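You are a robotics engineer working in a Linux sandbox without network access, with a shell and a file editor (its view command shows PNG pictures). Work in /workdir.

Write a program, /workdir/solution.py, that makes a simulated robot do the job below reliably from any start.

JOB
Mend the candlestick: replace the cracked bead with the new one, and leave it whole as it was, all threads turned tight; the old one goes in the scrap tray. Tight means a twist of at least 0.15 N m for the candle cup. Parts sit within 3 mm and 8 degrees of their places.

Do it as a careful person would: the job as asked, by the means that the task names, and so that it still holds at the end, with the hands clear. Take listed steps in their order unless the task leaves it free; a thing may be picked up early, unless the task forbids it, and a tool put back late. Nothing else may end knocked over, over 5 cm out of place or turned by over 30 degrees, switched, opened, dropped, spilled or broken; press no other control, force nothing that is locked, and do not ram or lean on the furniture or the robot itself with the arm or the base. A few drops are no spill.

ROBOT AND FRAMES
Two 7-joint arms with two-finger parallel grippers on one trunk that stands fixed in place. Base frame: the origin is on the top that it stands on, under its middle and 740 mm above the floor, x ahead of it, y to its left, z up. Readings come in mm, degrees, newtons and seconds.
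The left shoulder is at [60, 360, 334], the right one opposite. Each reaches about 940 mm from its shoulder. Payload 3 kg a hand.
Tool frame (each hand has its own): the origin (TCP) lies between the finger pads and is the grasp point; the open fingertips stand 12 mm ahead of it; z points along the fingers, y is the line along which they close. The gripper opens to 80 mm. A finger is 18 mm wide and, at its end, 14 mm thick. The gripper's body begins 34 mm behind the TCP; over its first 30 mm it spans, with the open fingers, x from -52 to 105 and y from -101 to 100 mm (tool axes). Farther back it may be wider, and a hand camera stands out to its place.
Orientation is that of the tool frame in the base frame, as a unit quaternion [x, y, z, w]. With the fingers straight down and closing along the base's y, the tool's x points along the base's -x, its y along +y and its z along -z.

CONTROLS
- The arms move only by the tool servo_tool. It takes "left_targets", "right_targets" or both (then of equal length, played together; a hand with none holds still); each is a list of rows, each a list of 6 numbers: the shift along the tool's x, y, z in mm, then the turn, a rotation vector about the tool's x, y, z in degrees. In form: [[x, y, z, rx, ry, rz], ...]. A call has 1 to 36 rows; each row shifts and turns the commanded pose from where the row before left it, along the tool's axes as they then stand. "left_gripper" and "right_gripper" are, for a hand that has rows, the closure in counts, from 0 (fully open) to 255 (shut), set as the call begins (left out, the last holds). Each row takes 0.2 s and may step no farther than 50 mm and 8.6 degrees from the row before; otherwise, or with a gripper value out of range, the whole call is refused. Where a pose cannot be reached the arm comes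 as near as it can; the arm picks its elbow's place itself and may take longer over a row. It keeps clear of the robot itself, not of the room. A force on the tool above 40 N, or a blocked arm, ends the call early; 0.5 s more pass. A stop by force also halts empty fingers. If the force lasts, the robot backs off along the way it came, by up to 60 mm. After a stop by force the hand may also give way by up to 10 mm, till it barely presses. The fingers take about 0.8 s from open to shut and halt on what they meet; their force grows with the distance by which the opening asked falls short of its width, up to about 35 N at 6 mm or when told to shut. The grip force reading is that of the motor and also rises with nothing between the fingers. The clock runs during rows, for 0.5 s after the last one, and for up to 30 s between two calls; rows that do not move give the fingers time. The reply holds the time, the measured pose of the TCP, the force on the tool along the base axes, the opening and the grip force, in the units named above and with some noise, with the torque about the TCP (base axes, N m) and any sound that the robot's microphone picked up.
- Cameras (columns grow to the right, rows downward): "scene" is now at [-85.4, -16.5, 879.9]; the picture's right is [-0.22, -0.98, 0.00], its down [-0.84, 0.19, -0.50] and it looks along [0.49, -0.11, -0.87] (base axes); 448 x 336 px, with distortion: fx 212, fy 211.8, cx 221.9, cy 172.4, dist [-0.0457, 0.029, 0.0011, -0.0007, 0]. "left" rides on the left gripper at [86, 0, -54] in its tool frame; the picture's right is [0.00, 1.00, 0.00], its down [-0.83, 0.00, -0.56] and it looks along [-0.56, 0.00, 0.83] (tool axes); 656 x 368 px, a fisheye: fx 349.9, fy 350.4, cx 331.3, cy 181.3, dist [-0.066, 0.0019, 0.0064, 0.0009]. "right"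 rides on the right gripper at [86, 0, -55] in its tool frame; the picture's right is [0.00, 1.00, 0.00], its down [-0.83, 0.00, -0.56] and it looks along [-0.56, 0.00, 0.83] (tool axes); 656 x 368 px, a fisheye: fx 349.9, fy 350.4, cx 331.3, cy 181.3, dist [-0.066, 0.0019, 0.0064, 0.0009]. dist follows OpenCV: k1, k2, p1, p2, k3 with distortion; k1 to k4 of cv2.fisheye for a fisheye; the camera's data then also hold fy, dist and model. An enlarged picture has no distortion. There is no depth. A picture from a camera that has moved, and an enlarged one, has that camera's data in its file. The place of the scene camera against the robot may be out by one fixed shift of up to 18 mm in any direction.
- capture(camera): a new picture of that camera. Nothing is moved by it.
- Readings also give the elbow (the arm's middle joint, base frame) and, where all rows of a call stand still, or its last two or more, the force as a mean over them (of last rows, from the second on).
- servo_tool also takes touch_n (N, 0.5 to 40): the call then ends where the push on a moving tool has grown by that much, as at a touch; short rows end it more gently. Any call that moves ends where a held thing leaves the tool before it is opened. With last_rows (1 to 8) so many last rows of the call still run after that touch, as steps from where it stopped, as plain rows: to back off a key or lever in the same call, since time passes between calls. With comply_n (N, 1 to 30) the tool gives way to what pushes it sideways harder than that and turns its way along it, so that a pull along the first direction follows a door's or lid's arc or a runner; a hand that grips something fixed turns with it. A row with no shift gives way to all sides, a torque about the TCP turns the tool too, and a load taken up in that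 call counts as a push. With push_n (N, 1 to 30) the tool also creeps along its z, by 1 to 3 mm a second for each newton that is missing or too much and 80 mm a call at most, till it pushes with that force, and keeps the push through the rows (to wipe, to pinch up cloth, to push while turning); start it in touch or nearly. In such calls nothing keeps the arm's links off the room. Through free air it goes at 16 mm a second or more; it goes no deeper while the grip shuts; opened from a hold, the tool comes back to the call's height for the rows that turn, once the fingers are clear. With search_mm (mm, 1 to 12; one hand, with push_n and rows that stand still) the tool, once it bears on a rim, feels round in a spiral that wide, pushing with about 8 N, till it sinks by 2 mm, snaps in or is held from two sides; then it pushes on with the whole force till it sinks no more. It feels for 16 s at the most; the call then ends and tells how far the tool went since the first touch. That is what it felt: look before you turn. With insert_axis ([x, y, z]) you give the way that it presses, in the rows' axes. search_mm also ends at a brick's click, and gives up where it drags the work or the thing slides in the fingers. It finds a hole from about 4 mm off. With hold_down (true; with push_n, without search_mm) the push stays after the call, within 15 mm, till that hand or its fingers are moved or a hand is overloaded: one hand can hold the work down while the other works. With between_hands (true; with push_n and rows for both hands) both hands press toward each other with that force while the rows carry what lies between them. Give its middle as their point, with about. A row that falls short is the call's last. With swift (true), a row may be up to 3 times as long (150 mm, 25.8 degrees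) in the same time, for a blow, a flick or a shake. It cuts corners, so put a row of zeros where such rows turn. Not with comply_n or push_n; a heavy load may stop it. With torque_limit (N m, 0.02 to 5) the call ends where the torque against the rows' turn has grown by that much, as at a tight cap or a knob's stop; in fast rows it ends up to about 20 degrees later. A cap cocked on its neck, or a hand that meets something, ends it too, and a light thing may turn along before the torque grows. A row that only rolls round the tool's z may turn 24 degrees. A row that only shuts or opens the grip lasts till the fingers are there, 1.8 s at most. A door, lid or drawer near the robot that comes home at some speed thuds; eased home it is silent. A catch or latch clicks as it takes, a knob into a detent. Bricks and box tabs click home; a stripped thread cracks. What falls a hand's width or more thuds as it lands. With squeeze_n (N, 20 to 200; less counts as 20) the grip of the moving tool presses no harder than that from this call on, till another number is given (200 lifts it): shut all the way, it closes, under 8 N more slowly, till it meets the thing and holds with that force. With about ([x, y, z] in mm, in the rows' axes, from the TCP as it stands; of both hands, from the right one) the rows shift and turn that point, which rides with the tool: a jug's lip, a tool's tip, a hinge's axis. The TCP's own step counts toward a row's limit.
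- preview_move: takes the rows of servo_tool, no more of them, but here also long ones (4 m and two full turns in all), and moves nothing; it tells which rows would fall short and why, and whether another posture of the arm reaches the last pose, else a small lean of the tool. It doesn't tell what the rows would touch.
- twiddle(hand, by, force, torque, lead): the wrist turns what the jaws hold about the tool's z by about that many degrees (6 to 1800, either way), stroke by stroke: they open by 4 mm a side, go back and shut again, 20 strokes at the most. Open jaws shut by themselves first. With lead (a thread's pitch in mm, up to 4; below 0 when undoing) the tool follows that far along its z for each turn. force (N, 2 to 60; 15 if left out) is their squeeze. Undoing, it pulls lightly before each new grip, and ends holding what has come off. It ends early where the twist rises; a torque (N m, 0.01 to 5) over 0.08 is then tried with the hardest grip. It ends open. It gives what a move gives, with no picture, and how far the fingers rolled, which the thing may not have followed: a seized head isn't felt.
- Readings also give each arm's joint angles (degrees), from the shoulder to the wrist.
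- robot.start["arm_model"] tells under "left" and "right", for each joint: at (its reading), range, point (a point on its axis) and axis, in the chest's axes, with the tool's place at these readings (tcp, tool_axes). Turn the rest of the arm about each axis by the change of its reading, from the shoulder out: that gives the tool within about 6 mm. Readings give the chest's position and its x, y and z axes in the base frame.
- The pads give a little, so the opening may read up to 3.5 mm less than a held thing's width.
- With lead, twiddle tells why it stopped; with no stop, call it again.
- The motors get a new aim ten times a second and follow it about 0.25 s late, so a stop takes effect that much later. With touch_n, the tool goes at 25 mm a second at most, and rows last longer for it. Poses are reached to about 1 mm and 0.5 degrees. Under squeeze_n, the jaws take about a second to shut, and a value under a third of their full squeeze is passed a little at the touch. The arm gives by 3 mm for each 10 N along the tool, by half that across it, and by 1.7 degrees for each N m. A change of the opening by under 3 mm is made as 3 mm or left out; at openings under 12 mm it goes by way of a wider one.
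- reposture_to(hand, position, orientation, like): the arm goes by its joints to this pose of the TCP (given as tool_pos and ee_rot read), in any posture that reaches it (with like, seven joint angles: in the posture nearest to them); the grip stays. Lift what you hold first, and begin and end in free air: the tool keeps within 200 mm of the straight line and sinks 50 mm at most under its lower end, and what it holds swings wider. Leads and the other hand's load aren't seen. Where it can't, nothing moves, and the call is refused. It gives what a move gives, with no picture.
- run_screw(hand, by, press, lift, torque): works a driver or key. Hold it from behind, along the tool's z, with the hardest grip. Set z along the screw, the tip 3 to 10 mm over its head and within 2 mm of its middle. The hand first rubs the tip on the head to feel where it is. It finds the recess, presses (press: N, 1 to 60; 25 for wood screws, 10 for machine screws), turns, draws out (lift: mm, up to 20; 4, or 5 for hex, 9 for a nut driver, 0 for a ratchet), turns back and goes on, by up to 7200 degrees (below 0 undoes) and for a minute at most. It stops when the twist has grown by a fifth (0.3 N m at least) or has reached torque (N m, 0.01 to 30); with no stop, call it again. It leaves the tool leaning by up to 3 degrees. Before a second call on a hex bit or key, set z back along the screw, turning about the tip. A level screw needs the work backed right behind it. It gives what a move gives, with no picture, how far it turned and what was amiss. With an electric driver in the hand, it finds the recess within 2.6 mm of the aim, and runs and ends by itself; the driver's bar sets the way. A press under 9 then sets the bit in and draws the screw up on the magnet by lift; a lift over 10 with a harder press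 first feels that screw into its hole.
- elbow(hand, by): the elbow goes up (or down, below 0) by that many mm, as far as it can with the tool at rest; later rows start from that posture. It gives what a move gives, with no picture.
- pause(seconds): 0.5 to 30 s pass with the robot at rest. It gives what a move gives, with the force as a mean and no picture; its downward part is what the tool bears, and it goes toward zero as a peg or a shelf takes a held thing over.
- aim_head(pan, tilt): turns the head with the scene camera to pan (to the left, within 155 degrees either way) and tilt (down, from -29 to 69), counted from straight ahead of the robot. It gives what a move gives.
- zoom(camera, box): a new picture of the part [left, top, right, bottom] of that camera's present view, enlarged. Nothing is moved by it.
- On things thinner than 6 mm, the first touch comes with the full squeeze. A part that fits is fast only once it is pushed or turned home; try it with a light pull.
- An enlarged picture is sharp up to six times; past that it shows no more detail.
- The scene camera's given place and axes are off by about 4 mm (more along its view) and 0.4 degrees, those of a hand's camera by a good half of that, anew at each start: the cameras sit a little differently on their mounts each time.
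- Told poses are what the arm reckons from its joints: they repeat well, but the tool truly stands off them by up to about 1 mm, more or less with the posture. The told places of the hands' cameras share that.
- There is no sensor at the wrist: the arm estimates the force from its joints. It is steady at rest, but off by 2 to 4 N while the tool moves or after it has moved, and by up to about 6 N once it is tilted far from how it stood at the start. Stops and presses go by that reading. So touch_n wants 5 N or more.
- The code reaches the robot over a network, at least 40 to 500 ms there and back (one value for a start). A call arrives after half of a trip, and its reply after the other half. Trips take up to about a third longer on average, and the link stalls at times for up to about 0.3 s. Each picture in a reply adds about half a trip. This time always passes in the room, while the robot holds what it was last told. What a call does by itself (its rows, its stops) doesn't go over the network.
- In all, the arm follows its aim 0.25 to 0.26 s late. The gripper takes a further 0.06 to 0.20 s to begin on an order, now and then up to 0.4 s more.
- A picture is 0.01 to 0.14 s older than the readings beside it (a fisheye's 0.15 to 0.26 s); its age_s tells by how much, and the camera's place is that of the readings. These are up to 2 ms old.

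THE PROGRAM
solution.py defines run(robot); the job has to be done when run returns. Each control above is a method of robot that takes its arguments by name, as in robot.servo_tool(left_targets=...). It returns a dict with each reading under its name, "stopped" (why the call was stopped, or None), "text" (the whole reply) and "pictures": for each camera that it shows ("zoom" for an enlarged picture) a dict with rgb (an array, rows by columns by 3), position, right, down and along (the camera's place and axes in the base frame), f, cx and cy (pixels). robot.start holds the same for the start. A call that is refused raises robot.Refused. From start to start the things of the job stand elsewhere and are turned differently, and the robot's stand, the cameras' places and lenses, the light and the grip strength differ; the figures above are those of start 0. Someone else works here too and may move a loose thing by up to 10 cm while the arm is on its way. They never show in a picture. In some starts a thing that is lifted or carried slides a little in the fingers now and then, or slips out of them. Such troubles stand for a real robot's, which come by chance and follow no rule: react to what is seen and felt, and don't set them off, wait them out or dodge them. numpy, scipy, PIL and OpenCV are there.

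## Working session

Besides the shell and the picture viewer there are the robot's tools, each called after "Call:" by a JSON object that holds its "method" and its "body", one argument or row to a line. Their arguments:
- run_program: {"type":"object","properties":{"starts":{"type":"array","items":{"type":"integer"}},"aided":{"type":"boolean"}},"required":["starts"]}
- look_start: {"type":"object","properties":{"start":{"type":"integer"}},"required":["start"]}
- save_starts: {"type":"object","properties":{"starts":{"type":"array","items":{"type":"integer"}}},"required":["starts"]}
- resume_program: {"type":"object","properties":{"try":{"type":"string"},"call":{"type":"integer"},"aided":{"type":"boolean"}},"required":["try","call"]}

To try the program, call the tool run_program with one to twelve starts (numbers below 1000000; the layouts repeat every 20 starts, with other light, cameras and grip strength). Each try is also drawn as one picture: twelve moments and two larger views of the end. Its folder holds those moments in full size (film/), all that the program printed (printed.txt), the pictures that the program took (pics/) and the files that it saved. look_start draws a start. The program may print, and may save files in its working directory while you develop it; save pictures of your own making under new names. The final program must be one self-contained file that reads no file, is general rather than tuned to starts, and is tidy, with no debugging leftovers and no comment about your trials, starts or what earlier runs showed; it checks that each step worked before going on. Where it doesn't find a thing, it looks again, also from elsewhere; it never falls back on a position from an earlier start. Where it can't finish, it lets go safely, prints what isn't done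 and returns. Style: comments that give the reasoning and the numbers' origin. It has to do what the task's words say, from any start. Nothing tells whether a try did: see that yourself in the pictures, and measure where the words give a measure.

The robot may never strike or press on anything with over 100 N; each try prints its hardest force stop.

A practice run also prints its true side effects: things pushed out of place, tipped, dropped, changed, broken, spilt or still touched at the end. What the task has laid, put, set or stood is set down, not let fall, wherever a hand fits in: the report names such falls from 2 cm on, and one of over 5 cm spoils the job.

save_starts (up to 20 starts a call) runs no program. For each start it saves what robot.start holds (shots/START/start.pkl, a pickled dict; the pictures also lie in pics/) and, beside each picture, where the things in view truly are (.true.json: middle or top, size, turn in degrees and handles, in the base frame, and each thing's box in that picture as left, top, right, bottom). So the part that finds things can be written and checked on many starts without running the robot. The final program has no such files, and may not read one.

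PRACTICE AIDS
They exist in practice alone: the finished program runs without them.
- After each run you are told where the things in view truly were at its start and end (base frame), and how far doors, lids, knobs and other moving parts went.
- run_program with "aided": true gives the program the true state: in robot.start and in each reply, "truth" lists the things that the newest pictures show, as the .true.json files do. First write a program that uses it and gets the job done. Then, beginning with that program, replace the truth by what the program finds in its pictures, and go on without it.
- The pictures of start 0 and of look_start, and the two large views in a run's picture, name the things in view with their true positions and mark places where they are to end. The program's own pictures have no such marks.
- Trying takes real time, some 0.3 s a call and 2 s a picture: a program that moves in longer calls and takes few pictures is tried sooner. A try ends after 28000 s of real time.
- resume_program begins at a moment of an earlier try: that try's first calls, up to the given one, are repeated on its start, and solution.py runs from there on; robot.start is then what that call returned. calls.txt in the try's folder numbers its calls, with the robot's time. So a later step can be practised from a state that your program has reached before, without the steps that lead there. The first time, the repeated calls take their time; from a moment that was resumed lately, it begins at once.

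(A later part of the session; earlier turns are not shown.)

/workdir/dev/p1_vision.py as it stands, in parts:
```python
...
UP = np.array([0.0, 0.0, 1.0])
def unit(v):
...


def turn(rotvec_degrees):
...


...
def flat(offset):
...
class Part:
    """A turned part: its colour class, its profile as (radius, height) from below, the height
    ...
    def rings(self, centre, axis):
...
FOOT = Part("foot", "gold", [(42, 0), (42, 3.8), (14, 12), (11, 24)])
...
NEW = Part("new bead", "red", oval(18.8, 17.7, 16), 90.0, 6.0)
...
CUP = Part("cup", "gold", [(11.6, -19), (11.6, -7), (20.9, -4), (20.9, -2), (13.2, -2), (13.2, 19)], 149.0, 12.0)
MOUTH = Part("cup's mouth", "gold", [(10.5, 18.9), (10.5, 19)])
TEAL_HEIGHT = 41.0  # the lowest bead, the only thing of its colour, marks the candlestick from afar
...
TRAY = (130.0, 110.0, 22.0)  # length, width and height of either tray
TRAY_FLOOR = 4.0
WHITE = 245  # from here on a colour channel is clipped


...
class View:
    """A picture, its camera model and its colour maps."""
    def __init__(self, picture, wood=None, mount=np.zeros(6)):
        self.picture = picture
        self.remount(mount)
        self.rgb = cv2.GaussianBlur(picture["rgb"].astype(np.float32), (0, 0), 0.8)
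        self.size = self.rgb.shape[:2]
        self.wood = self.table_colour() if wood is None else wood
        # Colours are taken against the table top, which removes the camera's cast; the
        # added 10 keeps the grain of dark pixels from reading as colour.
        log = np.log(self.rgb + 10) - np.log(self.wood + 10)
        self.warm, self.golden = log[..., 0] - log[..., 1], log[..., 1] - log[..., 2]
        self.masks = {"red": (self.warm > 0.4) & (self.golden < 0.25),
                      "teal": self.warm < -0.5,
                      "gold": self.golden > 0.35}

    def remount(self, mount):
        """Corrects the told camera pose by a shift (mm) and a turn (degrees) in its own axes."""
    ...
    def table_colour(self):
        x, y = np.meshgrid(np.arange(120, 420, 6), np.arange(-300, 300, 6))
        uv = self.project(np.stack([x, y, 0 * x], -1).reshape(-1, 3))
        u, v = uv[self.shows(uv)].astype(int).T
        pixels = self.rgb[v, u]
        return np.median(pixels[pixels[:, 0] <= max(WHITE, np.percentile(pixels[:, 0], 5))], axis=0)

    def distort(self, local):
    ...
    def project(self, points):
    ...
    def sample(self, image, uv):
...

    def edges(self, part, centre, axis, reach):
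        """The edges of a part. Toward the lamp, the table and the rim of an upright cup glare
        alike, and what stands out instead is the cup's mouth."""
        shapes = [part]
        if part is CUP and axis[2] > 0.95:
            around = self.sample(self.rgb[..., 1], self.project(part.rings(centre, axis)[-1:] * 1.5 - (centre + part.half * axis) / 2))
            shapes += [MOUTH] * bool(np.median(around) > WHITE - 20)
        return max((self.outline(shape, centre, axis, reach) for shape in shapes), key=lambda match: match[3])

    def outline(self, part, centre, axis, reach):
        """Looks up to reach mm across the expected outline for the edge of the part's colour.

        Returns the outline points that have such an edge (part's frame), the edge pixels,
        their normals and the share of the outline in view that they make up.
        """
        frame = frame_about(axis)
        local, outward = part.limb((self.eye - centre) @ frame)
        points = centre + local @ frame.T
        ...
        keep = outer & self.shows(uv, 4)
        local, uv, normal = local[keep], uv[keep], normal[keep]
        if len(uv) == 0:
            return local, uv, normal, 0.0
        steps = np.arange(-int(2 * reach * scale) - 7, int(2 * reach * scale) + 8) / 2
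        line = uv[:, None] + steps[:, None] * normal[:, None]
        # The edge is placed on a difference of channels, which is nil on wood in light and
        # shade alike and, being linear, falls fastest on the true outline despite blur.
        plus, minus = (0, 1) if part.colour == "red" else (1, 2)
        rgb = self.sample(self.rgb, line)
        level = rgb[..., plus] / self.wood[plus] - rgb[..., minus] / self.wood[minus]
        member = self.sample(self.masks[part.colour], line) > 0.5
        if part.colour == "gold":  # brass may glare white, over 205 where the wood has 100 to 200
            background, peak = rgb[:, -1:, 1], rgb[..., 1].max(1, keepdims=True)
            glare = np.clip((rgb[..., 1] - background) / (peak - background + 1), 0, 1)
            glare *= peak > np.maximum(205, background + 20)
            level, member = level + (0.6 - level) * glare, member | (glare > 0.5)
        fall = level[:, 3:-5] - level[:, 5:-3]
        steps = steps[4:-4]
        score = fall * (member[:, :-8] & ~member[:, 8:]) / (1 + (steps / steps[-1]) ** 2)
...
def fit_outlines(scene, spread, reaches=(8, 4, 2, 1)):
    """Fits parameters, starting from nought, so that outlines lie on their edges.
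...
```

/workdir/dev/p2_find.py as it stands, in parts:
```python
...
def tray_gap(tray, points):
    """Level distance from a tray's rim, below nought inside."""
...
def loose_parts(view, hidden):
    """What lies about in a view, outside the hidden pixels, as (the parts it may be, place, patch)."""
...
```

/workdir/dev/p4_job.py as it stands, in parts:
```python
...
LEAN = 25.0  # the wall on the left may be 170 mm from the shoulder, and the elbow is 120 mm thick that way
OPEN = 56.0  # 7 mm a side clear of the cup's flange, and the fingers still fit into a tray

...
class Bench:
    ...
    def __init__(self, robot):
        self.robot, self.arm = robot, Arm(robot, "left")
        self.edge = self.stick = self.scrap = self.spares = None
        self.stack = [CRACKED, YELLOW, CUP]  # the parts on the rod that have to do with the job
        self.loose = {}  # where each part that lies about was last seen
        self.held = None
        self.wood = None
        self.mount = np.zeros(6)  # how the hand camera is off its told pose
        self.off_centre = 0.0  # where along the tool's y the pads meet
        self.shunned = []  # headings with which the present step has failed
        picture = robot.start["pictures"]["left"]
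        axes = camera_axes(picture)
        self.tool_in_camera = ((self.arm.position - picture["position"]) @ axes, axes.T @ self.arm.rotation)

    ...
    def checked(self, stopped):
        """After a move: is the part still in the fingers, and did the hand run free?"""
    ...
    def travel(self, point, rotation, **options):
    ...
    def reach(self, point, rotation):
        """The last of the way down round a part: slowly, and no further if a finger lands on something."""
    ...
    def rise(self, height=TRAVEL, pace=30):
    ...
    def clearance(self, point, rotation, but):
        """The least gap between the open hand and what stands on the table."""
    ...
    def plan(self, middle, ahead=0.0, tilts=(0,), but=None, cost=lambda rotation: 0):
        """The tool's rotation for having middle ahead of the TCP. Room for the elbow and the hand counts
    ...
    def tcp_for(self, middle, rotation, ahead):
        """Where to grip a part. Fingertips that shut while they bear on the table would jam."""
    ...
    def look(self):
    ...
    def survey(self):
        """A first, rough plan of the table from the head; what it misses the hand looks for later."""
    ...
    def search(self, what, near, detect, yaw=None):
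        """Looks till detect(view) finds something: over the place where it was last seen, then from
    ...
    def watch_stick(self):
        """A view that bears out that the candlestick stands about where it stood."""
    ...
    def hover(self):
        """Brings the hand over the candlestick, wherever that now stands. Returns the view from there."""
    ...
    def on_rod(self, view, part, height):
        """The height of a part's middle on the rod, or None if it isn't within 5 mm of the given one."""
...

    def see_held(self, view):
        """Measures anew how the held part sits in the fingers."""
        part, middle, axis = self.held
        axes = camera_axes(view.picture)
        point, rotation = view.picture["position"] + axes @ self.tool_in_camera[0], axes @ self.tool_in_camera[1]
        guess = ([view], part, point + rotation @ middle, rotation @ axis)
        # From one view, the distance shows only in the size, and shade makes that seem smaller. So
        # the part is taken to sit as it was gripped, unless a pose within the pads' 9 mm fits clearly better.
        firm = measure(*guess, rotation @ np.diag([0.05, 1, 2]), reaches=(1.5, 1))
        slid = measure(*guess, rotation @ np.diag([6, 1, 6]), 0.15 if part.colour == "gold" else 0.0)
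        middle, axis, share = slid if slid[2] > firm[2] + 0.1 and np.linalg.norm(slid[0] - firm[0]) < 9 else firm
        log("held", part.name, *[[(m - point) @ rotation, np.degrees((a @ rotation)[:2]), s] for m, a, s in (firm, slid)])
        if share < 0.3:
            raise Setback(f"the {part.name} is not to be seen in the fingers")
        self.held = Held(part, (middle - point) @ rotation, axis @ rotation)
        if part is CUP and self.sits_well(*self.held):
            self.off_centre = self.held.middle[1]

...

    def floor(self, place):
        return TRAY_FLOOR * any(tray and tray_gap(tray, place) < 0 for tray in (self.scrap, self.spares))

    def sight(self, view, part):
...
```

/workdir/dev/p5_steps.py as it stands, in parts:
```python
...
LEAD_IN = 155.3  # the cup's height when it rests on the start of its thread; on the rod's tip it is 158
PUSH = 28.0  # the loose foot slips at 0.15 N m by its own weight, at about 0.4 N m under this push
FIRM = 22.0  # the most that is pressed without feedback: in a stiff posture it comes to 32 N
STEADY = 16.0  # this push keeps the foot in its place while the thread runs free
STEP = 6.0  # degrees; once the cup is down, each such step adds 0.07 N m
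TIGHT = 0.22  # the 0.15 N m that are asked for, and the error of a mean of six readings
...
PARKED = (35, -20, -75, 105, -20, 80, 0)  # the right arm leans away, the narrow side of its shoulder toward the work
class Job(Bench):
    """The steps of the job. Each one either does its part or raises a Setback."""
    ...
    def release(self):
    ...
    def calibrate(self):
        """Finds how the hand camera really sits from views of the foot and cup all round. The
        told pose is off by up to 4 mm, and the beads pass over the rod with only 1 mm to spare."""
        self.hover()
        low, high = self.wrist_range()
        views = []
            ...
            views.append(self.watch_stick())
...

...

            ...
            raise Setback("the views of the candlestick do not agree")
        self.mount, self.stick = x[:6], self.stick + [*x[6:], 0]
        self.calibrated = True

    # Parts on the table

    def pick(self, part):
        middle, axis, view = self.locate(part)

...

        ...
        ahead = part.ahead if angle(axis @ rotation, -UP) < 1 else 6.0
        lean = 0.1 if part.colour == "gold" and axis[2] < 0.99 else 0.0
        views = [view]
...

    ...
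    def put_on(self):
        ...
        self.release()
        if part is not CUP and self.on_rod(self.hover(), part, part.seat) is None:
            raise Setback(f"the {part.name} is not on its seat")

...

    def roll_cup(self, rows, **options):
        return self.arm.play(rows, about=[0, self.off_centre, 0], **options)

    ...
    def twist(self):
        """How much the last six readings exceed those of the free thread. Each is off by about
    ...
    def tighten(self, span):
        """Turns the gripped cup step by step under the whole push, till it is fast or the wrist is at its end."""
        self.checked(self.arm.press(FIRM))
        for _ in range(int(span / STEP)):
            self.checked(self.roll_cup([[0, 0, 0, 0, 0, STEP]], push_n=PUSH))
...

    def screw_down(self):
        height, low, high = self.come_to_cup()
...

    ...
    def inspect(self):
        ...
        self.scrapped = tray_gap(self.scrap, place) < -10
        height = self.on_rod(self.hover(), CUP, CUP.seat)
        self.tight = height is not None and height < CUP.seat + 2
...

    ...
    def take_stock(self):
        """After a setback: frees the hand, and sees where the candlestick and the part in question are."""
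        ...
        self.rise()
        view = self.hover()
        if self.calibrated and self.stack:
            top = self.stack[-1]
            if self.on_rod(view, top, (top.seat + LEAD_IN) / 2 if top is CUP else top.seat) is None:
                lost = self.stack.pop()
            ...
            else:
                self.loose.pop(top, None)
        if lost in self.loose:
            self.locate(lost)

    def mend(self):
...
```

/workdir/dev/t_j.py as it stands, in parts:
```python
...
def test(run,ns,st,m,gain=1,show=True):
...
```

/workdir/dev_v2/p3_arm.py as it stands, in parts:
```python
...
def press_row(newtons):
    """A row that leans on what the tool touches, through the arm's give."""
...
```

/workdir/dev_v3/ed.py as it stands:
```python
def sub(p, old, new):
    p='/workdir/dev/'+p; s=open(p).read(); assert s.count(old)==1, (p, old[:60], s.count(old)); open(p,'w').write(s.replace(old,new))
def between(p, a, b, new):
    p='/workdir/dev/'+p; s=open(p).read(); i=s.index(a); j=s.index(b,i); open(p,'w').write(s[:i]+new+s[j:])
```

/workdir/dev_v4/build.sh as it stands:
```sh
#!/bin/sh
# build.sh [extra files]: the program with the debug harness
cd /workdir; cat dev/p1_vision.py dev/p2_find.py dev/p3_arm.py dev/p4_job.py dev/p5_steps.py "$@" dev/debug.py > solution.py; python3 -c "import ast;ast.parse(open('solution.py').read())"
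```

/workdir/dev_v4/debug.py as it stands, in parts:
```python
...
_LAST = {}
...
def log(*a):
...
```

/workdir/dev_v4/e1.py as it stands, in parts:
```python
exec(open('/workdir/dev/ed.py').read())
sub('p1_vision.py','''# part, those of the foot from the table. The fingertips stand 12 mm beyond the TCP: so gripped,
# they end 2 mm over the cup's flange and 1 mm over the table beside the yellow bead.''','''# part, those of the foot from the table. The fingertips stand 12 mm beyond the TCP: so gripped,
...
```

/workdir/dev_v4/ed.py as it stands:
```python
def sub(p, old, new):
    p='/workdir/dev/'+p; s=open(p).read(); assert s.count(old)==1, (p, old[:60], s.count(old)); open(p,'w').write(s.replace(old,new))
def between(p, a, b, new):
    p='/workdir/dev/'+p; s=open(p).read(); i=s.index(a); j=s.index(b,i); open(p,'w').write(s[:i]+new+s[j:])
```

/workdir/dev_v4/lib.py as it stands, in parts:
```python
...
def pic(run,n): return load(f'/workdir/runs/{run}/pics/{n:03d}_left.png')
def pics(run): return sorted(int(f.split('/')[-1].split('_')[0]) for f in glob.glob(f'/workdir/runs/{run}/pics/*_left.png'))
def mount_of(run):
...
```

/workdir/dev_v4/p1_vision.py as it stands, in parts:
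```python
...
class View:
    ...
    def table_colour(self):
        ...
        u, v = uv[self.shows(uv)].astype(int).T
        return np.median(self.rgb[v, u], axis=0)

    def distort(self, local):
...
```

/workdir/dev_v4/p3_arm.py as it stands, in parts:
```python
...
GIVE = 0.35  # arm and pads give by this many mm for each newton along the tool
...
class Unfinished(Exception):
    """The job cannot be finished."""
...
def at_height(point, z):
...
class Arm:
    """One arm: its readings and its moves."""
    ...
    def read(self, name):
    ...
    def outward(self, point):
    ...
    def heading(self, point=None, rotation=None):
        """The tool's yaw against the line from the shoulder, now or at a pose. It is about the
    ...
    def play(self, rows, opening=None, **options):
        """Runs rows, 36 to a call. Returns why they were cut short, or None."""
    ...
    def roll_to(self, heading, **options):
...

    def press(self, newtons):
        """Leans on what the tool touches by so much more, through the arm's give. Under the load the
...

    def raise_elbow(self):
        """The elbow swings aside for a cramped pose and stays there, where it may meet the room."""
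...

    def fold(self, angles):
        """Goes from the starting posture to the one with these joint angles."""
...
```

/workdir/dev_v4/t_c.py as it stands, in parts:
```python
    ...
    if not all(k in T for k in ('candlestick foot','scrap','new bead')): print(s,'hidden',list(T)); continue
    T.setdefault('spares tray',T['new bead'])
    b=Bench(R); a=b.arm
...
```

```bash
cd /workdir; cat > /tmp/e.py <<'E'
exec(open('/workdir/dev/ed.py').read())
sub('p1_vision.py','''MOUTH = Part("cup's mouth", "gold", [(10.5, 18.9), (10.5, 19)])''','''MOUTH = Part("cup's mouth", "dark", [(11, 18.9), (11, 19)])''')
sub('p1_vision.py','''                      "gold": self.golden > 0.35}''','''                      "gold": self.golden > 0.35,
                      "dark": self.rgb[..., 1] < 170}''')
sub('p1_vision.py','''        plus, minus = (0, 1) if part.colour == "red" else (1, 2)
        rgb = self.sample(self.rgb, line)
        level = rgb[..., plus] / self.wood[plus] - rgb[..., minus] / self.wood[minus]
''','''        rgb = self.sample(self.rgb, line)
        level = rgb / self.wood @ {"red": (1, -1, 0), "gold": (0, 1, -1), "dark": (0, -1, 0)}[part.colour]
''')
between('p1_vision.py','''    def edges(self''','''    def outline(self''','''    def edges(self, part, centre, axis, reach):
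        """The edges of a part. Toward the lamp, the table and the rim of an upright cup glare
        alike, and what stands out instead is the cup's dark mouth."""
        shapes = [part]
        if part is CUP and axis[2] > 0.95:
            around = self.project(FOOT.rings(centre + CUP.half * axis, axis)[:1])  # 42 mm round the mouth
            shapes += [MOUTH] * bool(np.median(self.sample(self.rgb[..., 1], around)) > WHITE - 20)
        return max((self.outline(shape, centre, axis, reach) for shape in shapes), key=lambda match: match[3])

''')
E
python3 /tmp/e.py; cat >> dev/t_j.py <<'E'
E
sed -i 's/for r in (10.2,10.6,11)/for r in (10.8,11,11.2)/; s/print(n,np.round(out\[-1\],2))/print(n,*np.round(out[-1],2))/' dev/t_j.py; python3 dev/t_j.py; cat > dev/t_k.py <<'E'
exec(open('/workdir/dev/t_j.py').read().split("if __name__")[0])
import os,re
for d in sorted(glob.glob('/workdir/runs/019_*')):
    run=os.path.basename(d); L=[l for l in open(d+'/log.txt') if ' peek ' in l]
    st=np.array([float(x) for x in re.search(r'F\[(\S+?),(\S+?),',L[0]).groups()]+[0]); ns=pics(run)[-10:]
    V=[View(pic(run,n)) for n in ns]
    def scene(x):
        for v in V: v.remount(x[:6])
        return [(v,p,st+[*x[6:],p.seat],UP) for v in V for p in (FOOT,CUP)]
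    x,_=fit_outlines(scene,np.array([3,3,4,.3,.3,.3,10,10]))
    s=run
    for g in (1,1.4,2.0):
        o=test(run,ns,st,x[:6],g,False)
        s+=f' | g{g}: foot {o[:,0].min():.2f} cup {o[:,[2,4]].min():.2f} err {np.abs(o[:,[1,3]]-149).max():.1f} G {o[:,5].max():.0f}'
    print(s)
E
python3 dev/t_k.py
```

```text
r 10.8
7 0.79 148.58 1.0 148.61 1.0 244.2
10 0.75 148.48 1.0 148.52 1.0 254.64
15 0.77 148.86 0.72 148.91 0.72 169.22
17 0.79 148.87 1.0 148.88 1.0 254.45
20 0.78 149.08 0.73 149.1 0.73 130.81
22 0.81 149.09 0.78 149.1 0.78 128.35
r 11
7 0.79 148.64 1.0 148.65 1.0 244.2
10 0.75 148.52 0.98 148.54 0.98 254.64
15 0.77 148.86 0.72 148.91 0.72 169.22
17 0.79 148.83 1.0 148.85 1.0 254.45
20 0.78 149.08 0.73 149.1 0.73 130.81
22 0.81 149.09 0.78 149.1 0.78 128.35
r 11.2
7 0.79 148.65 0.92 148.69 0.92 244.2
10 0.75 148.51 0.88 148.58 0.85 254.64
15 0.77 148.86 0.72 148.91 0.72 169.22
17 0.79 148.75 0.91 148.8 0.91 254.45
20 0.78 149.08 0.73 149.1 0.73 130.81
22 0.81 149.09 0.78 149.1 0.78 128.35
019_start100 | g1: foot 0.78 cup 0.71 err 0.7 G 192 | g1.4: foot 0.79 cup 0.72 err 0.4 G 255 | g2.0: foot 0.61 cup 0.62 err 0.8 G 255
019_start101 | g1: foot 0.78 cup 0.69 err 0.5 G 172 | g1.4: foot 0.77 cup 0.64 err 0.4 G 240 | g2.0: foot 0.62 cup 0.63 err 0.8 G 255
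019_start102 | g1: foot 0.78 cup 0.69 err 0.4 G 176 | g1.4: foot 0.79 cup 0.37 err 0.7 G 246 | g2.0: foot 0.61 cup 0.65 err 1.1 G 255
019_start103 | g1: foot 0.78 cup 0.71 err 0.5 G 200 | g1.4: foot 0.78 cup 0.27 err 1.7 G 255 | g2.0: foot 0.58 cup 0.45 err 0.8 G 255
019_start104 | g1: foot 0.78 cup 0.38 err 1.9 G 221 | g1.4: foot 0.66 cup 0.72 err 0.5 G 255 | g2.0: foot 0.57 cup 0.62 err 0.9 G 255
019_start105 | g1: foot 0.78 cup 0.44 err 0.4 G 219 | g1.4: foot 0.68 cup 0.68 err 0.4 G 255 | g2.0: foot 0.55 cup 0.61 err 0.7 G 255
019_start106 | g1: foot 0.78 cup 0.69 err 0.2 G 179 | g1.4: foot 0.74 cup 0.23 err 2.1 G 249 | g2.0: foot 0.57 cup 0.71 err 0.6 G 255
019_start107 | g1: foot 0.77 cup 0.71 err 0.5 G 169 | g1.4: foot 0.76 cup 0.40 err 0.6 G 235 | g2.0: foot 0.63 cup 0.49 err 1.0 G 255
019_start108 | g1: foot 0.78 cup 0.75 err 0.3 G 166 | g1.4: foot 0.79 cup 0.30 err 2.2 G 231 | g2.0: foot 0.65 cup 0.55 err 0.8 G 255
019_start109 | g1: foot 0.78 cup 0.68 err 0.4 G 161 | g1.4: foot 0.75 cup 0.68 err 0.9 G 225 | g2.0: foot 0.62 cup 0.57 err 0.8 G 255
019_start110 | g1: foot 0.77 cup 0.73 err 0.5 G 210 | g1.4: foot 0.66 cup 0.47 err 0.8 G 255 | g2.0: foot 0.57 cup 0.49 err 0.7 G 255
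019_start111 | g1: foot 0.79 cup 0.70 err 0.5 G 192 | g1.4: foot 0.71 cup 0.74 err 0.5 G 255 | g2.0: foot 0.58 cup 0.29 err 1.3 G 255
```

```bash
cd /workdir; cat > /tmp/e.py <<'E'
exec(open('/workdir/dev/ed.py').read())
between('p1_vision.py','''    def edges(self''','''    def outline(self''','''    def edges(self, part, centre, axis, reach):
        """The edges of a part. Toward the lamp, the table and the rim of an upright cup glare
        alike, and what stands out instead is the cup's dark mouth."""
        shapes = (CUP, MOUTH) if part is CUP and axis[2] > 0.95 else (part,)
        return max((self.outline(shape, centre, axis, reach) for shape in shapes), key=lambda match: match[3])

''')
E
python3 /tmp/e.py; python3 dev/t_k.py; cat dev/t_e.py; time python3 dev/t_e.py | tail
```

```text
019_start100 | g1: foot 0.78 cup 0.70 err 0.3 G 192 | g1.4: foot 0.79 cup 0.73 err 0.4 G 255 | g2.0: foot 0.61 cup 0.62 err 0.8 G 255
019_start101 | g1: foot 0.77 cup 0.72 err 0.3 G 172 | g1.4: foot 0.77 cup 0.64 err 0.3 G 240 | g2.0: foot 0.62 cup 0.65 err 0.9 G 255
019_start102 | g1: foot 0.78 cup 0.69 err 0.4 G 176 | g1.4: foot 0.79 cup 0.69 err 0.4 G 246 | g2.0: foot 0.61 cup 0.65 err 1.0 G 255
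019_start103 | g1: foot 0.78 cup 0.75 err 0.2 G 200 | g1.4: foot 0.78 cup 0.70 err 0.2 G 255 | g2.0: foot 0.58 cup 0.54 err 0.8 G 255
019_start104 | g1: foot 0.78 cup 0.73 err 0.3 G 221 | g1.4: foot 0.66 cup 0.72 err 0.5 G 255 | g2.0: foot 0.57 cup 0.62 err 0.8 G 255
019_start105 | g1: foot 0.78 cup 0.67 err 0.3 G 219 | g1.4: foot 0.68 cup 0.68 err 0.4 G 255 | g2.0: foot 0.55 cup 0.62 err 0.6 G 255
019_start106 | g1: foot 0.78 cup 0.65 err 0.2 G 179 | g1.4: foot 0.74 cup 0.60 err 0.3 G 249 | g2.0: foot 0.58 cup 0.71 err 0.6 G 255
019_start107 | g1: foot 0.77 cup 0.72 err 0.5 G 169 | g1.4: foot 0.76 cup 0.72 err 0.6 G 235 | g2.0: foot 0.62 cup 0.49 err 0.9 G 255
019_start108 | g1: foot 0.78 cup 0.75 err 0.4 G 166 | g1.4: foot 0.79 cup 0.75 err 0.5 G 231 | g2.0: foot 0.65 cup 0.57 err 0.7 G 255
019_start109 | g1: foot 0.78 cup 0.70 err 0.4 G 161 | g1.4: foot 0.75 cup 0.72 err 0.3 G 225 | g2.0: foot 0.62 cup 0.61 err 0.7 G 255
019_start110 | g1: foot 0.77 cup 0.73 err 0.5 G 210 | g1.4: foot 0.66 cup 0.66 err 0.6 G 255 | g2.0: foot 0.57 cup 0.49 err 0.7 G 255
019_start111 | g1: foot 0.79 cup 0.70 err 0.4 G 192 | g1.4: foot 0.70 cup 0.74 err 0.4 G 255 | g2.0: foot 0.58 cup 0.29 err 1.2 G 255
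exec(open('/workdir/dev/lib.py').read())
S=pickle.load(open('/workdir/dev/gold_set.pkl','rb')); W={}
res=[]
for run,n,k,c,tilt,T in S:
    if run not in W: W[run]=(View(pic(run,pics(run)[1])).wood,mount_of(run))
    v=View(pic(run,n),*W[run]); u=v.project(c)
    if not v.shows(u,45): continue
    hid=np.any([v.silhouette(p,at_height(T['F'][0],p.seat)) for p in (FOOT,CRACKED,YELLOW,CUP)],0) if 'F' in T else np.zeros(v.size,bool)
    if (hid&v.silhouette(CUP,c)).any(): continue
    f=[(p,pl,m) for p,pl,m in loose_parts(v,hid) if flat(pl-c)<25 and p[0].colour=='gold']
    if not f: res.append((run,n,k,tilt,None)); continue
    p,pl,m=f[0]
    r={q.name[0].upper():rest_pose(q,[(v,m)],0) for q in (CUP,YELLOW)}
    own=r[k]; other=r['CY'.replace(k,'')]
    res.append((run,n,k,tilt,(round(float(np.median(v.warm[m])),2),round(float(own[2]),2),round(float(other[2]),2),round(angle(own[1],UP)),round(float(flat(own[0]-c)),1),round(flat(c-v.eye)))))
pickle.dump(res,open('/workdir/dev/res.pkl','wb'))
print(len(res))
for r in res:
    x=r[4]
    if x is None or x[1]<0.75 or x[2]>x[1]-0.2 or abs(x[3]-r[3])>10 or x[4]>3: print(r)
281
('016_start6', 216, 'C', 0, None)
('017_start22', 187, 'C', 0, (0.18, 0.71, 0.36, 0, 0.8, 143))
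real	1m41.172s
user	1m38.911s
sys	0m2.347s
```

```bash
cd /workdir; cat > dev/t_l.py <<'E'
exec(open('/workdir/dev/lib.py').read())
import os,re,collections
def fr(view,patch):
    whole=patch.astype(np.uint8); inner=cv2.erode(whole,np.ones((5,5)))>0
    return ((view.warm<0.35)&(view.golden>-0.02)&inner).sum()/inner.sum()
R=collections.defaultdict(list)
for d in sorted(glob.glob('/workdir/runs/020_*')+glob.glob('/workdir/runs/017_*')):
    run=os.path.basename(d); P=pics(run); m=mount_of(run)
    caps=[int(l.split()[0]) for l in open(d+'/calls.txt') if 'capture' in l][1:]
    at=dict(zip(caps,P[1:]))
    for l in open(d+'/log.txt'):
        w=l.split()
        if w[2]=='sight' and w[3] in('cracked','new'):
            c=np.array(re.findall(r'-?\d+\.\d+',l)[1:4],float)
            for g in (0.6,1,1.4,2):
                def V(n,wood=None):
                    p=pic(run,n); p['rgb']=np.clip(p['rgb']*g,0,255).astype(np.uint8); return View(p,wood,m)
                v=V(at[int(w[0])],V(P[1]).wood)
                f=[x for x in loose_parts(v,np.zeros(v.size,bool)) if flat(x[1]-c)<15 and x[0][0].colour=='red']
                R[w[3],g].append(fr(v,f[0][2]) if f else -1)
for k in sorted(R): print(k,len(R[k]),np.round(np.percentile(R[k],[0,5,50,95,100]),3))
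E
python3 dev/t_l.py
```

```text
('cracked', 0.6) 38 [0.075 0.082 0.09  0.102 0.112]
('cracked', 1) 38 [0.05  0.081 0.089 0.102 0.108]
('cracked', 1.4) 38 [-1.    -0.15   0.083  0.117  0.137]
('cracked', 2) 38 [-1. -1. -1. -1. -1.]
('new', 0.6) 25 [0. 0. 0. 0. 0.]
('new', 1) 25 [0. 0. 0. 0. 0.]
('new', 1.4) 25 [0. 0. 0. 0. 0.]
('new', 2) 25 [-1. -1. -1. -1. -1.]
```

```bash
cd /workdir; cat > /tmp/a.py <<'E'
exec(open('/workdir/dev/lib.py').read())
import os
W=[]
for d in sorted(glob.glob('/workdir/runs/01[6-9]_*')+glob.glob('/workdir/runs/020_*')):
    run=os.path.basename(d); W.append(View(pic(run,pics(run)[1])).wood)
W=np.array(W); print(np.percentile(W,[0,10,50,90,100],axis=0).round()); print(np.percentile(np.log((W[:,:2]+10)/(W[:,1:]+10)),[0,10,50,90,100],axis=0).round(2))
print([View(pic('018_start50',n)).wood.round() for n in (7,10,15,17)])
run='020_start40'; P=pics(run); m=mount_of(run)
n=[n for n in P][-2]
for g in (1,1.4,2):
    def V(n,wood=None):
        p=pic(run,n); p['rgb']=np.clip(p['rgb']*float(g),0,255).astype(np.uint8); return View(p,wood,m)
    v=V(n,V(P[1]).wood); print(g,v.wood,[(x[0][0].name,x[1].round()) for x in loose_parts(v,np.zeros(v.size,bool))])
E
python3 /tmp/a.py
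```

```text
[[146. 127.  99.]
 [168. 142. 109.]
 [197. 167. 130.]
 [224. 189. 149.]
 [229. 197. 157.]]
[[0.12 0.19]
 [0.13 0.2 ]
 [0.16 0.23]
 [0.19 0.27]
 [0.25 0.29]]
[array([197., 161., 121.], dtype=float32), array([177., 132.,  92.], dtype=float32), array([182., 156., 123.], dtype=float32), array([210., 166., 122.], dtype=float32)]
1 [200.94249 168.11685 129.29071] [('cracked bead', array([423., 116.,  17.])), ('cup', array([403., -61.,  17.]))]
1.4 [186.1365  151.09406 118.51219] [('cracked bead', array([423., 116.,  17.])), ('cup', array([405., -62.,  17.]))]
2 [169.30289 165.61841 154.2216 ] [('cracked bead', array([423., 117.,  17.])), ('cup', array([407., -63.,  17.]))]
```

```bash
cd /workdir; cat > /tmp/e.py <<'E'
exec(open('/workdir/dev/ed.py').read())
sub('p1_vision.py','''        pixels = self.rgb[v, u]
        return np.median(pixels[pixels[:, 0] <= max(WHITE, np.percentile(pixels[:, 0], 5))], axis=0)
''','''        return np.median(self.rgb[v, u], axis=0)
''')
sub('p1_vision.py','''WHITE = 245  # from here on a colour channel is clipped
''','')
sub('p5_steps.py','''        self.mount, self.stick = x[:6], self.stick + [*x[6:], 0]
''','''        self.mount, self.stick = x[:6], self.stick + [*x[6:], 0]
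        # The table's colour is best taken from a view in which the lamp's glare doesn't clip it.
        self.wood = min((view.table_colour() for view in views), key=lambda wood: wood.max() > 235)
''')
# opening
sub('p4_job.py','''OPEN = 56.0  # 7 mm a side clear of the cup's flange, and the fingers still fit into a tray''',
 '''OPEN = 48.0  # 3 mm a side clear of the cup's flange, and no wider, since there is little room in a tray''')
sub('p4_job.py','''    def floor(self, place):
        return TRAY_FLOOR * any(tray and tray_gap(tray, place) < 0 for tray in (self.scrap, self.spares))
''','''    def tray_under(self, place):
        return next((tray for tray in (self.scrap, self.spares) if tray and tray_gap(tray, place) < 0), None)

    def floor(self, place):
        return TRAY_FLOOR if self.tray_under(place) else 0.0
''')
sub('p4_job.py','''    def see_held(self, view):''','''    def check_rod(self, part, height):
        """The same from over the candlestick. Before a part counts as gone, it is looked for the other way round."""
        found = self.on_rod(self.hover(), part, height)
        if found is None:
            self.checked(self.arm.roll_to(self.arm.heading() + (135 if self.arm.heading() < -45 else -135)))
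            found = self.on_rod(self.watch_stick(), part, height)
        return found

    def see_held(self, view):''')
sub('p5_steps.py','''self.on_rod(self.hover(), part, part.seat) is None''','''self.check_rod(part, part.seat) is None''')
sub('p5_steps.py','''height = self.on_rod(self.hover(), CUP, CUP.seat)''','''height = self.check_rod(CUP, CUP.seat)''')
sub('p5_steps.py','''        view = self.hover()
        if self.calibrated and self.stack:
            top = self.stack[-1]
            if self.on_rod(view, top, ''','''        if self.calibrated and self.stack:
            top = self.stack[-1]
            if self.check_rod(top, ''')
sub('p5_steps.py','''                self.loose.pop(top, None)
''','''                self.loose.pop(top, None)
        else:
            self.hover()
''')
# coax
sub('p5_steps.py','''    def pick(self, part):
''','''    def coax(self, part, middle, goal):
        """Draws a part out of a tray's corner, where the fingers don't fit beside it. Their tips
        stay 2.5 mm over the rim, and one of them pushes the part's upper half."""
        point, way = at_height(middle, TRAY[2] + 14.5), at_height(goal - middle, 0)
        rotation = self.plan(point + 10 * UP, but=part, cost=lambda rotation: 100 * abs(rotation[:, 0] @ unit(way)))
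        self.travel(point + 40 * UP, rotation, opening=2 * part.radius + 5)
        self.reach(point, rotation)
        self.reach(point + rotation[:, 1] * (rotation[:, 1] @ way), rotation)
        self.loose[part] = at_height(self.arm.position, middle[2])
        log("coaxed", middle, self.loose[part])
        self.release()
        self.rise()

    def pick(self, part):
''')
sub('p5_steps.py','''        lean = 0.1 if part.colour''','''        tray = self.tray_under(middle)
        # A tray is seen only to about 4 mm, so failed tries count as a lack of room too.
        cramped = self.clearance(self.tcp_for(middle, rotation, ahead), rotation, part) < 3 or len(self.shunned) > 1
        if tray and cramped and flat(middle - tray[0]) > 15:
            self.coax(part, middle, tray[0])
            return
        lean = 0.1 if part.colour''')
# own push
between('p3_arm.py','    def press(self','    def raise_elbow','''    def press_row(self, newtons):
        """The row that leans on what the tool touches by so much more, through the arm's give. Under the
        load the arm also sags outward by a fifth as much, which is made up for lest it drag the foot along."""
        shift = GIVE * newtons * (-self.outward(self.position) / 5 - UP)
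        return np.append(shift @ self.rotation, [0, 0, 0])

    def press(self, newtons):
        return self.play([self.press_row(newtons)])

''')
between('p5_steps.py','''        self.checked(self.arm.press(FIRM))
        for _ in range(int(span''','''    def screw_down''','''        self.checked(self.arm.press(STEADY))
        for _ in range(int(span / STEP)):
            # Each step makes up half of the push that is lacking; push_n would overshoot on so stiff a thing.
            lacking = PUSH - self.arm.read("wrist_force")[2]
            self.checked(self.roll_cup([self.arm.press_row(np.clip(lacking / 2, -6, 6)) + [0, 0, 0, 0, 0, STEP]]))
            self.twists.append(self.arm.read("torque")[2])
            log("step", self.arm.heading(), self.twists[-1], self.twist(), self.arm.read("wrist_force"), self.arm.position)
            if self.twist() > TIGHT:
                break
        self.checked(self.arm.press(-PUSH))
        log("eased", self.arm.read("wrist_force"))

''')
sub('p5_steps.py','''    def roll_cup(self, rows, **options):
        return self.arm.play(rows, about=[0, self.off_centre, 0], **options)''','''    def roll_cup(self, rows):
        return self.arm.play(rows, about=[0, self.off_centre, 0])''')
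sub('p5_steps.py','''FIRM = 22.0  # the most that is pressed without feedback: in a stiff posture it comes to 32 N''','''FIRM = 20.0  # the most that is pressed without feedback: a stiff posture may make nearly twice that of it''')
sub('p5_steps.py','PUSH = 28.0','PUSH = 27.0')
E
python3 /tmp/e.py; sed -i 's/p\[.rgb.\]\*g,/p["rgb"]*float(g),/' dev/t_l.py; python3 dev/t_l.py
cat > dev/corner.py <<'E'


# ---- test build only: puts the new bead into corners of its tray and picks it from there ----
def _corner(self):
    self.survey()
    with suppress(self.robot.Refused):
        Arm(self.robot, "right").fold(PARKED)
    self.calibrate()
    rng = np.random.default_rng(int(self.robot.start["pictures"]["scene"]["rgb"].sum()))
    for k in range(5):
        for tries in range(8):
            try:
                if not self.held: self.pick(NEW)
                if self.held: break
                self.shunned = []
            except Setback as why:
                log("SETBACK", repr(why)); self.take_stock()
        else:
            raise Unfinished("staged pick failed")
        self.shunned = []
        self.rise(); self.see_held(self.look()); log("PICKED after", tries)
        if k == 4: break
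        T = [x for x in _LAST["truth"] if x["name"] == "spares tray"]
        if T: tray = (np.array([*T[0]["centre"][:2], 0.0]), T[0]["yaw"])
        sign = rng.choice([-1, 1], 2)
        spot = tray[0] + turn(tray[1] * UP) @ [sign[0] * (42 - rng.uniform(0, 12)), sign[1] * (32 - rng.uniform(0, 12)), 0]
        log("STAGE corner", spot, tray, self.spares)
        point = at_height(spot, 37)
        rotation = self.plan(point + 20 * UP, but=NEW)
        self.travel(point + 30 * UP, rotation); self.reach(point, rotation)
        self.loose[NEW] = at_height(spot, 20)
        self.release(); self.rise()
Job.mend = _corner
E
sh dev/build.sh dev/corner.py
```

```text
('cracked', 0.6) 38 [0.075 0.082 0.09  0.102 0.112]
('cracked', 1) 38 [0.069 0.08  0.089 0.102 0.108]
('cracked', 1.4) 38 [0.034 0.042 0.083 0.101 0.149]
('cracked', 2) 38 [-1.     0.069  0.112  0.162  0.2  ]
('new', 0.6) 25 [0. 0. 0. 0. 0.]
('new', 1) 25 [0. 0. 0. 0. 0.]
('new', 1.4) 25 [0.    0.    0.    0.02  0.079]
('new', 2) 25 [-1.     0.     0.025  0.149  0.162]
```

Call:
{"method": "run_program", "body": {
  "starts": [50,100,102,103,107,109],
  "aided": true
}}

```text
start 50: the program ran to its end; ended at 288 s after 187 calls; force stops 0; side effects: none; picture: runs/021_start50/film.png
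truly, at the start (base frame, mm): candlestick foot middle [193.0, -4.0, 70.0], turned 77.0 degrees; large teal bead middle [193.0, -4.0, 41.0], turned 77.0 degrees; new bead middle [309.0, -300.0, 20.0], turned 98.0 degrees; candle cup middle [193.0, -4.0, 149.0], turned 77.0 degrees; cracked bead middle [193.0, -4.0, 90.0], turned 77.0 degrees; scrap top [333.0, 180.0, 4.0], turned 65.0 degrees; scrap tray middle [333.0, 180.0, 11.0], turned 65.0 degrees; spares tray middle [309.0, -300.0, 11.0], turned 98.0 degrees
truly, at the end (base frame, mm): candlestick foot middle [193.0, -4.0, 70.0], turned 77.0 degrees; large teal bead middle [193.0, -4.0, 41.0], turned 77.0 degrees; large cream bead middle [193.0, -4.0, 66.0], turned 77.0 degrees; new bead middle [329.0, 0.0, 16.0], turned 120.0 degrees; large yellow bead middle [193.0, -4.0, 118.0], turned 77.0 degrees; candle cup middle [193.0, -4.0, 149.0], turned 77.0 degrees; cracked bead middle [193.0, -4.0, 90.0], turned 77.0 degrees; scrap top [333.0, 180.0, 4.0], turned 65.0 degrees; scrap tray middle [333.0, 180.0, 11.0], turned 65.0 degrees; spares tray middle [311.0, -302.0, 11.0], turned 98.0 degrees
The candlestick is mended.
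cpu 5.1

start 100: the program ran to its end; ended at 219 s after 172 calls; force stops 0; side effects: none; picture: runs/021_start100/film.png
truly, at the start (base frame, mm): candlestick foot middle [407.0, -84.0, 70.0], turned 126.0 degrees; large teal bead middle [407.0, -84.0, 41.0], turned 126.0 degrees; large cream bead middle [407.0, -84.0, 66.0], turned 126.0 degrees; new bead middle [300.0, -305.0, 20.0], turned 119.0 degrees; large yellow bead middle [407.0, -84.0, 118.0], turned 126.0 degrees; candle cup middle [407.0, -84.0, 149.0], turned 126.0 degrees; cracked bead middle [407.0, -84.0, 90.0], turned 126.0 degrees; scrap top [413.0, 116.0, 4.0], turned 129.0 degrees; scrap tray middle [413.0, 116.0, 11.0], turned 129.0 degrees; spares tray middle [300.0, -305.0, 11.0], turned 119.0 degrees
truly, at the end (base frame, mm): candlestick foot middle [407.0, -84.0, 70.0], turned 126.0 degrees; large teal bead middle [407.0, -84.0, 41.0], turned 126.0 degrees; large cream bead middle [407.0, -84.0, 66.0], turned 126.0 degrees; new bead middle [291.0, -150.0, 16.0], turned 137.0 degrees; large yellow bead middle [407.0, -84.0, 118.0], turned 126.0 degrees; candle cup middle [407.0, -84.0, 149.0], turned 126.0 degrees; cracked bead middle [407.0, -84.0, 90.0], turned 126.0 degrees; scrap top [413.0, 116.0, 4.0], turned 129.0 degrees; scrap tray middle [413.0, 116.0, 11.0], turned 129.0 degrees; spares tray middle [301.0, -305.0, 11.0], turned 119.0 degrees
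The candlestick is mended.
cpu 4.4

start 102: the program ran to its end; ended at 175 s after 145 calls; force stops 0; side effects: none; picture: runs/021_start102/film.png
truly, at the start (base frame, mm): candlestick foot middle [222.0, -39.0, 70.0], turned 61.0 degrees; large teal bead middle [222.0, -39.0, 41.0], turned 61.0 degrees; large cream bead middle [222.0, -39.0, 66.0], turned 61.0 degrees; new bead middle [341.0, -234.0, 20.0], turned 58.0 degrees; large yellow bead middle [222.0, -39.0, 118.0], turned 61.0 degrees; candle cup middle [222.0, -39.0, 149.0], turned 61.0 degrees; cracked bead middle [222.0, -39.0, 90.0], turned 61.0 degrees; scrap top [239.0, 191.0, 4.0], turned 66.0 degrees; spares tray middle [341.0, -234.0, 11.0], turned 58.0 degrees
truly, at the end (base frame, mm): candlestick foot middle [222.0, -39.0, 70.0], turned 61.0 degrees; large teal bead middle [222.0, -39.0, 41.0], turned 61.0 degrees; large cream bead middle [222.0, -39.0, 66.0], turned 61.0 degrees; new bead middle [351.0, -288.0, 20.0], turned 49.0 degrees; large yellow bead middle [222.0, -39.0, 118.0], turned 61.0 degrees; candle cup middle [222.0, -39.0, 149.0], turned 61.0 degrees; cracked bead middle [222.0, -39.0, 90.0], turned 61.0 degrees; scrap top [239.0, 191.0, 4.0], turned 66.0 degrees; spares tray middle [345.0, -243.0, 11.0], turned 57.0 degrees; scrap tray middle [239.0, 191.0, 11.0], turned 66.0 degrees
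Stopped, since staged pick failed. Not done: the new bead is not on the rod; the cracked bead is not in the scrap tray; the cup is not tight.
cpu 3.9

start 103: the program ran to its end; ended at 175 s after 142 calls; force stops 0; side effects: none; picture: runs/021_start103/film.png
truly, at the start (base frame, mm): candlestick foot middle [231.0, -49.0, 70.0], turned 119.0 degrees; large teal bead middle [231.0, -49.0, 41.0], turned 119.0 degrees; large cream bead middle [231.0, -49.0, 66.0], turned 119.0 degrees; new bead middle [323.0, -297.0, 20.0], turned 97.0 degrees; candle cup middle [231.0, -49.0, 149.0], turned 119.0 degrees; cracked bead middle [231.0, -49.0, 90.0], turned 119.0 degrees; scrap top [289.0, 270.0, 4.0], turned 124.0 degrees; scrap tray middle [289.0, 270.0, 11.0], turned 124.0 degrees; spares tray middle [323.0, -297.0, 11.0], turned 97.0 degrees
truly, at the end (base frame, mm): candlestick foot middle [231.0, -49.0, 70.0], turned 119.0 degrees; large teal bead middle [231.0, -49.0, 41.0], turned 119.0 degrees; large cream bead middle [231.0, -49.0, 66.0], turned 119.0 degrees; new bead middle [303.0, -330.0, 20.0], turned 94.0 degrees; large yellow bead middle [231.0, -49.0, 118.0], turned 119.0 degrees; candle cup middle [231.0, -49.0, 149.0], turned 119.0 degrees; cracked bead middle [231.0, -49.0, 90.0], turned 119.0 degrees; scrap top [289.0, 270.0, 4.0], turned 124.0 degrees; scrap tray middle [289.0, 270.0, 11.0], turned 124.0 degrees; spares tray middle [322.0, -298.0, 11.0], turned 96.0 degrees
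Stopped, since staged pick failed. Not done: the new bead is not on the rod; the cracked bead is not in the scrap tray; the cup is not tight.
cpu 3.9

start 107: the program ran to its end; ended at 189 s after 471 calls; force stops 0; side effects: none; picture: runs/021_start107/film.png
truly, at the start (base frame, mm): candlestick foot middle [285.0, -95.0, 70.0], turned 131.0 degrees; large teal bead middle [285.0, -95.0, 41.0], turned 131.0 degrees; large cream bead middle [285.0, -95.0, 66.0], turned 131.0 degrees; new bead middle [374.0, -309.0, 20.0], turned 100.0 degrees; large yellow bead middle [285.0, -95.0, 118.0], turned 131.0 degrees; candle cup middle [285.0, -95.0, 149.0], turned 131.0 degrees; cracked bead middle [285.0, -95.0, 90.0], turned 131.0 degrees; scrap top [278.0, 153.0, 4.0], turned 79.0 degrees; spares tray middle [374.0, -309.0, 11.0], turned 100.0 degrees
truly, at the end (base frame, mm): candlestick foot middle [285.0, -95.0, 70.0], turned 131.0 degrees; large teal bead middle [285.0, -95.0, 41.0], turned 131.0 degrees; large cream bead middle [285.0, -95.0, 66.0], turned 131.0 degrees; new bead middle [423.0, -347.0, 20.0], turned 77.0 degrees; large yellow bead middle [285.0, -95.0, 118.0], turned 131.0 degrees; candle cup middle [285.0, -95.0, 149.0], turned 131.0 degrees; cracked bead middle [285.0, -95.0, 90.0], turned 131.0 degrees; scrap top [278.0, 153.0, 4.0], turned 79.0 degrees; scrap tray middle [278.0, 153.0, 11.0], turned 79.0 degrees
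Stopped, since staged pick failed. Not done: the new bead is not on the rod; the cracked bead is not in the scrap tray; the cup is not tight.
cpu 5.4

start 109: the program crashed; ended at 159 s after 117 calls; force stops 0; side effects: none; picture: runs/021_start109/film.png
truly, at the start (base frame, mm): candlestick foot middle [334.0, -56.0, 70.0], turned 89.0 degrees; large teal bead middle [334.0, -56.0, 41.0], turned 89.0 degrees; large cream bead middle [334.0, -56.0, 66.0], turned 89.0 degrees; new bead middle [296.0, -361.0, 20.0], turned 105.0 degrees; large yellow bead middle [334.0, -56.0, 118.0], turned 89.0 degrees; candle cup middle [334.0, -56.0, 149.0], turned 89.0 degrees; cracked bead middle [334.0, -56.0, 90.0], turned 89.0 degrees; scrap top [296.0, 120.0, 4.0], turned 90.0 degrees; scrap tray middle [296.0, 120.0, 11.0], turned 90.0 degrees; spares tray middle [296.0, -361.0, 11.0], turned 105.0 degrees
truly, at the end (base frame, mm): candlestick foot middle [334.0, -56.0, 70.0], turned 89.0 degrees; large teal bead middle [334.0, -56.0, 41.0], turned 89.0 degrees; large cream bead middle [334.0, -56.0, 66.0], turned 89.0 degrees; new bead middle [210.0, -110.0, 16.0], turned 72.0 degrees; large yellow bead middle [334.0, -56.0, 118.0], turned 89.0 degrees; candle cup middle [334.0, -56.0, 149.0], turned 89.0 degrees; cracked bead middle [334.0, -56.0, 90.0], turned 89.0 degrees; scrap top [296.0, 120.0, 4.0], turned 90.0 degrees; scrap tray middle [296.0, 120.0, 11.0], turned 90.0 degrees
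Traceback (most recent call last):
  File "solution.py", line 1416, in run
    _run(_Spy(robot))
    ~~~~^^^^^^^^^^^^^
  File "solution.py", line 1340, in run
    job.mend()
    ~~~~~~~~^^
  File "solution.py", line 1374, in _corner
    rotation = self.plan(point + 20 * UP, but=NEW)
  File "solution.py", line 697, in plan
    raise OutOfReach("a place is out of the arm's reach")
<run_path>.OutOfReach: a place is out of the arm's reach
```

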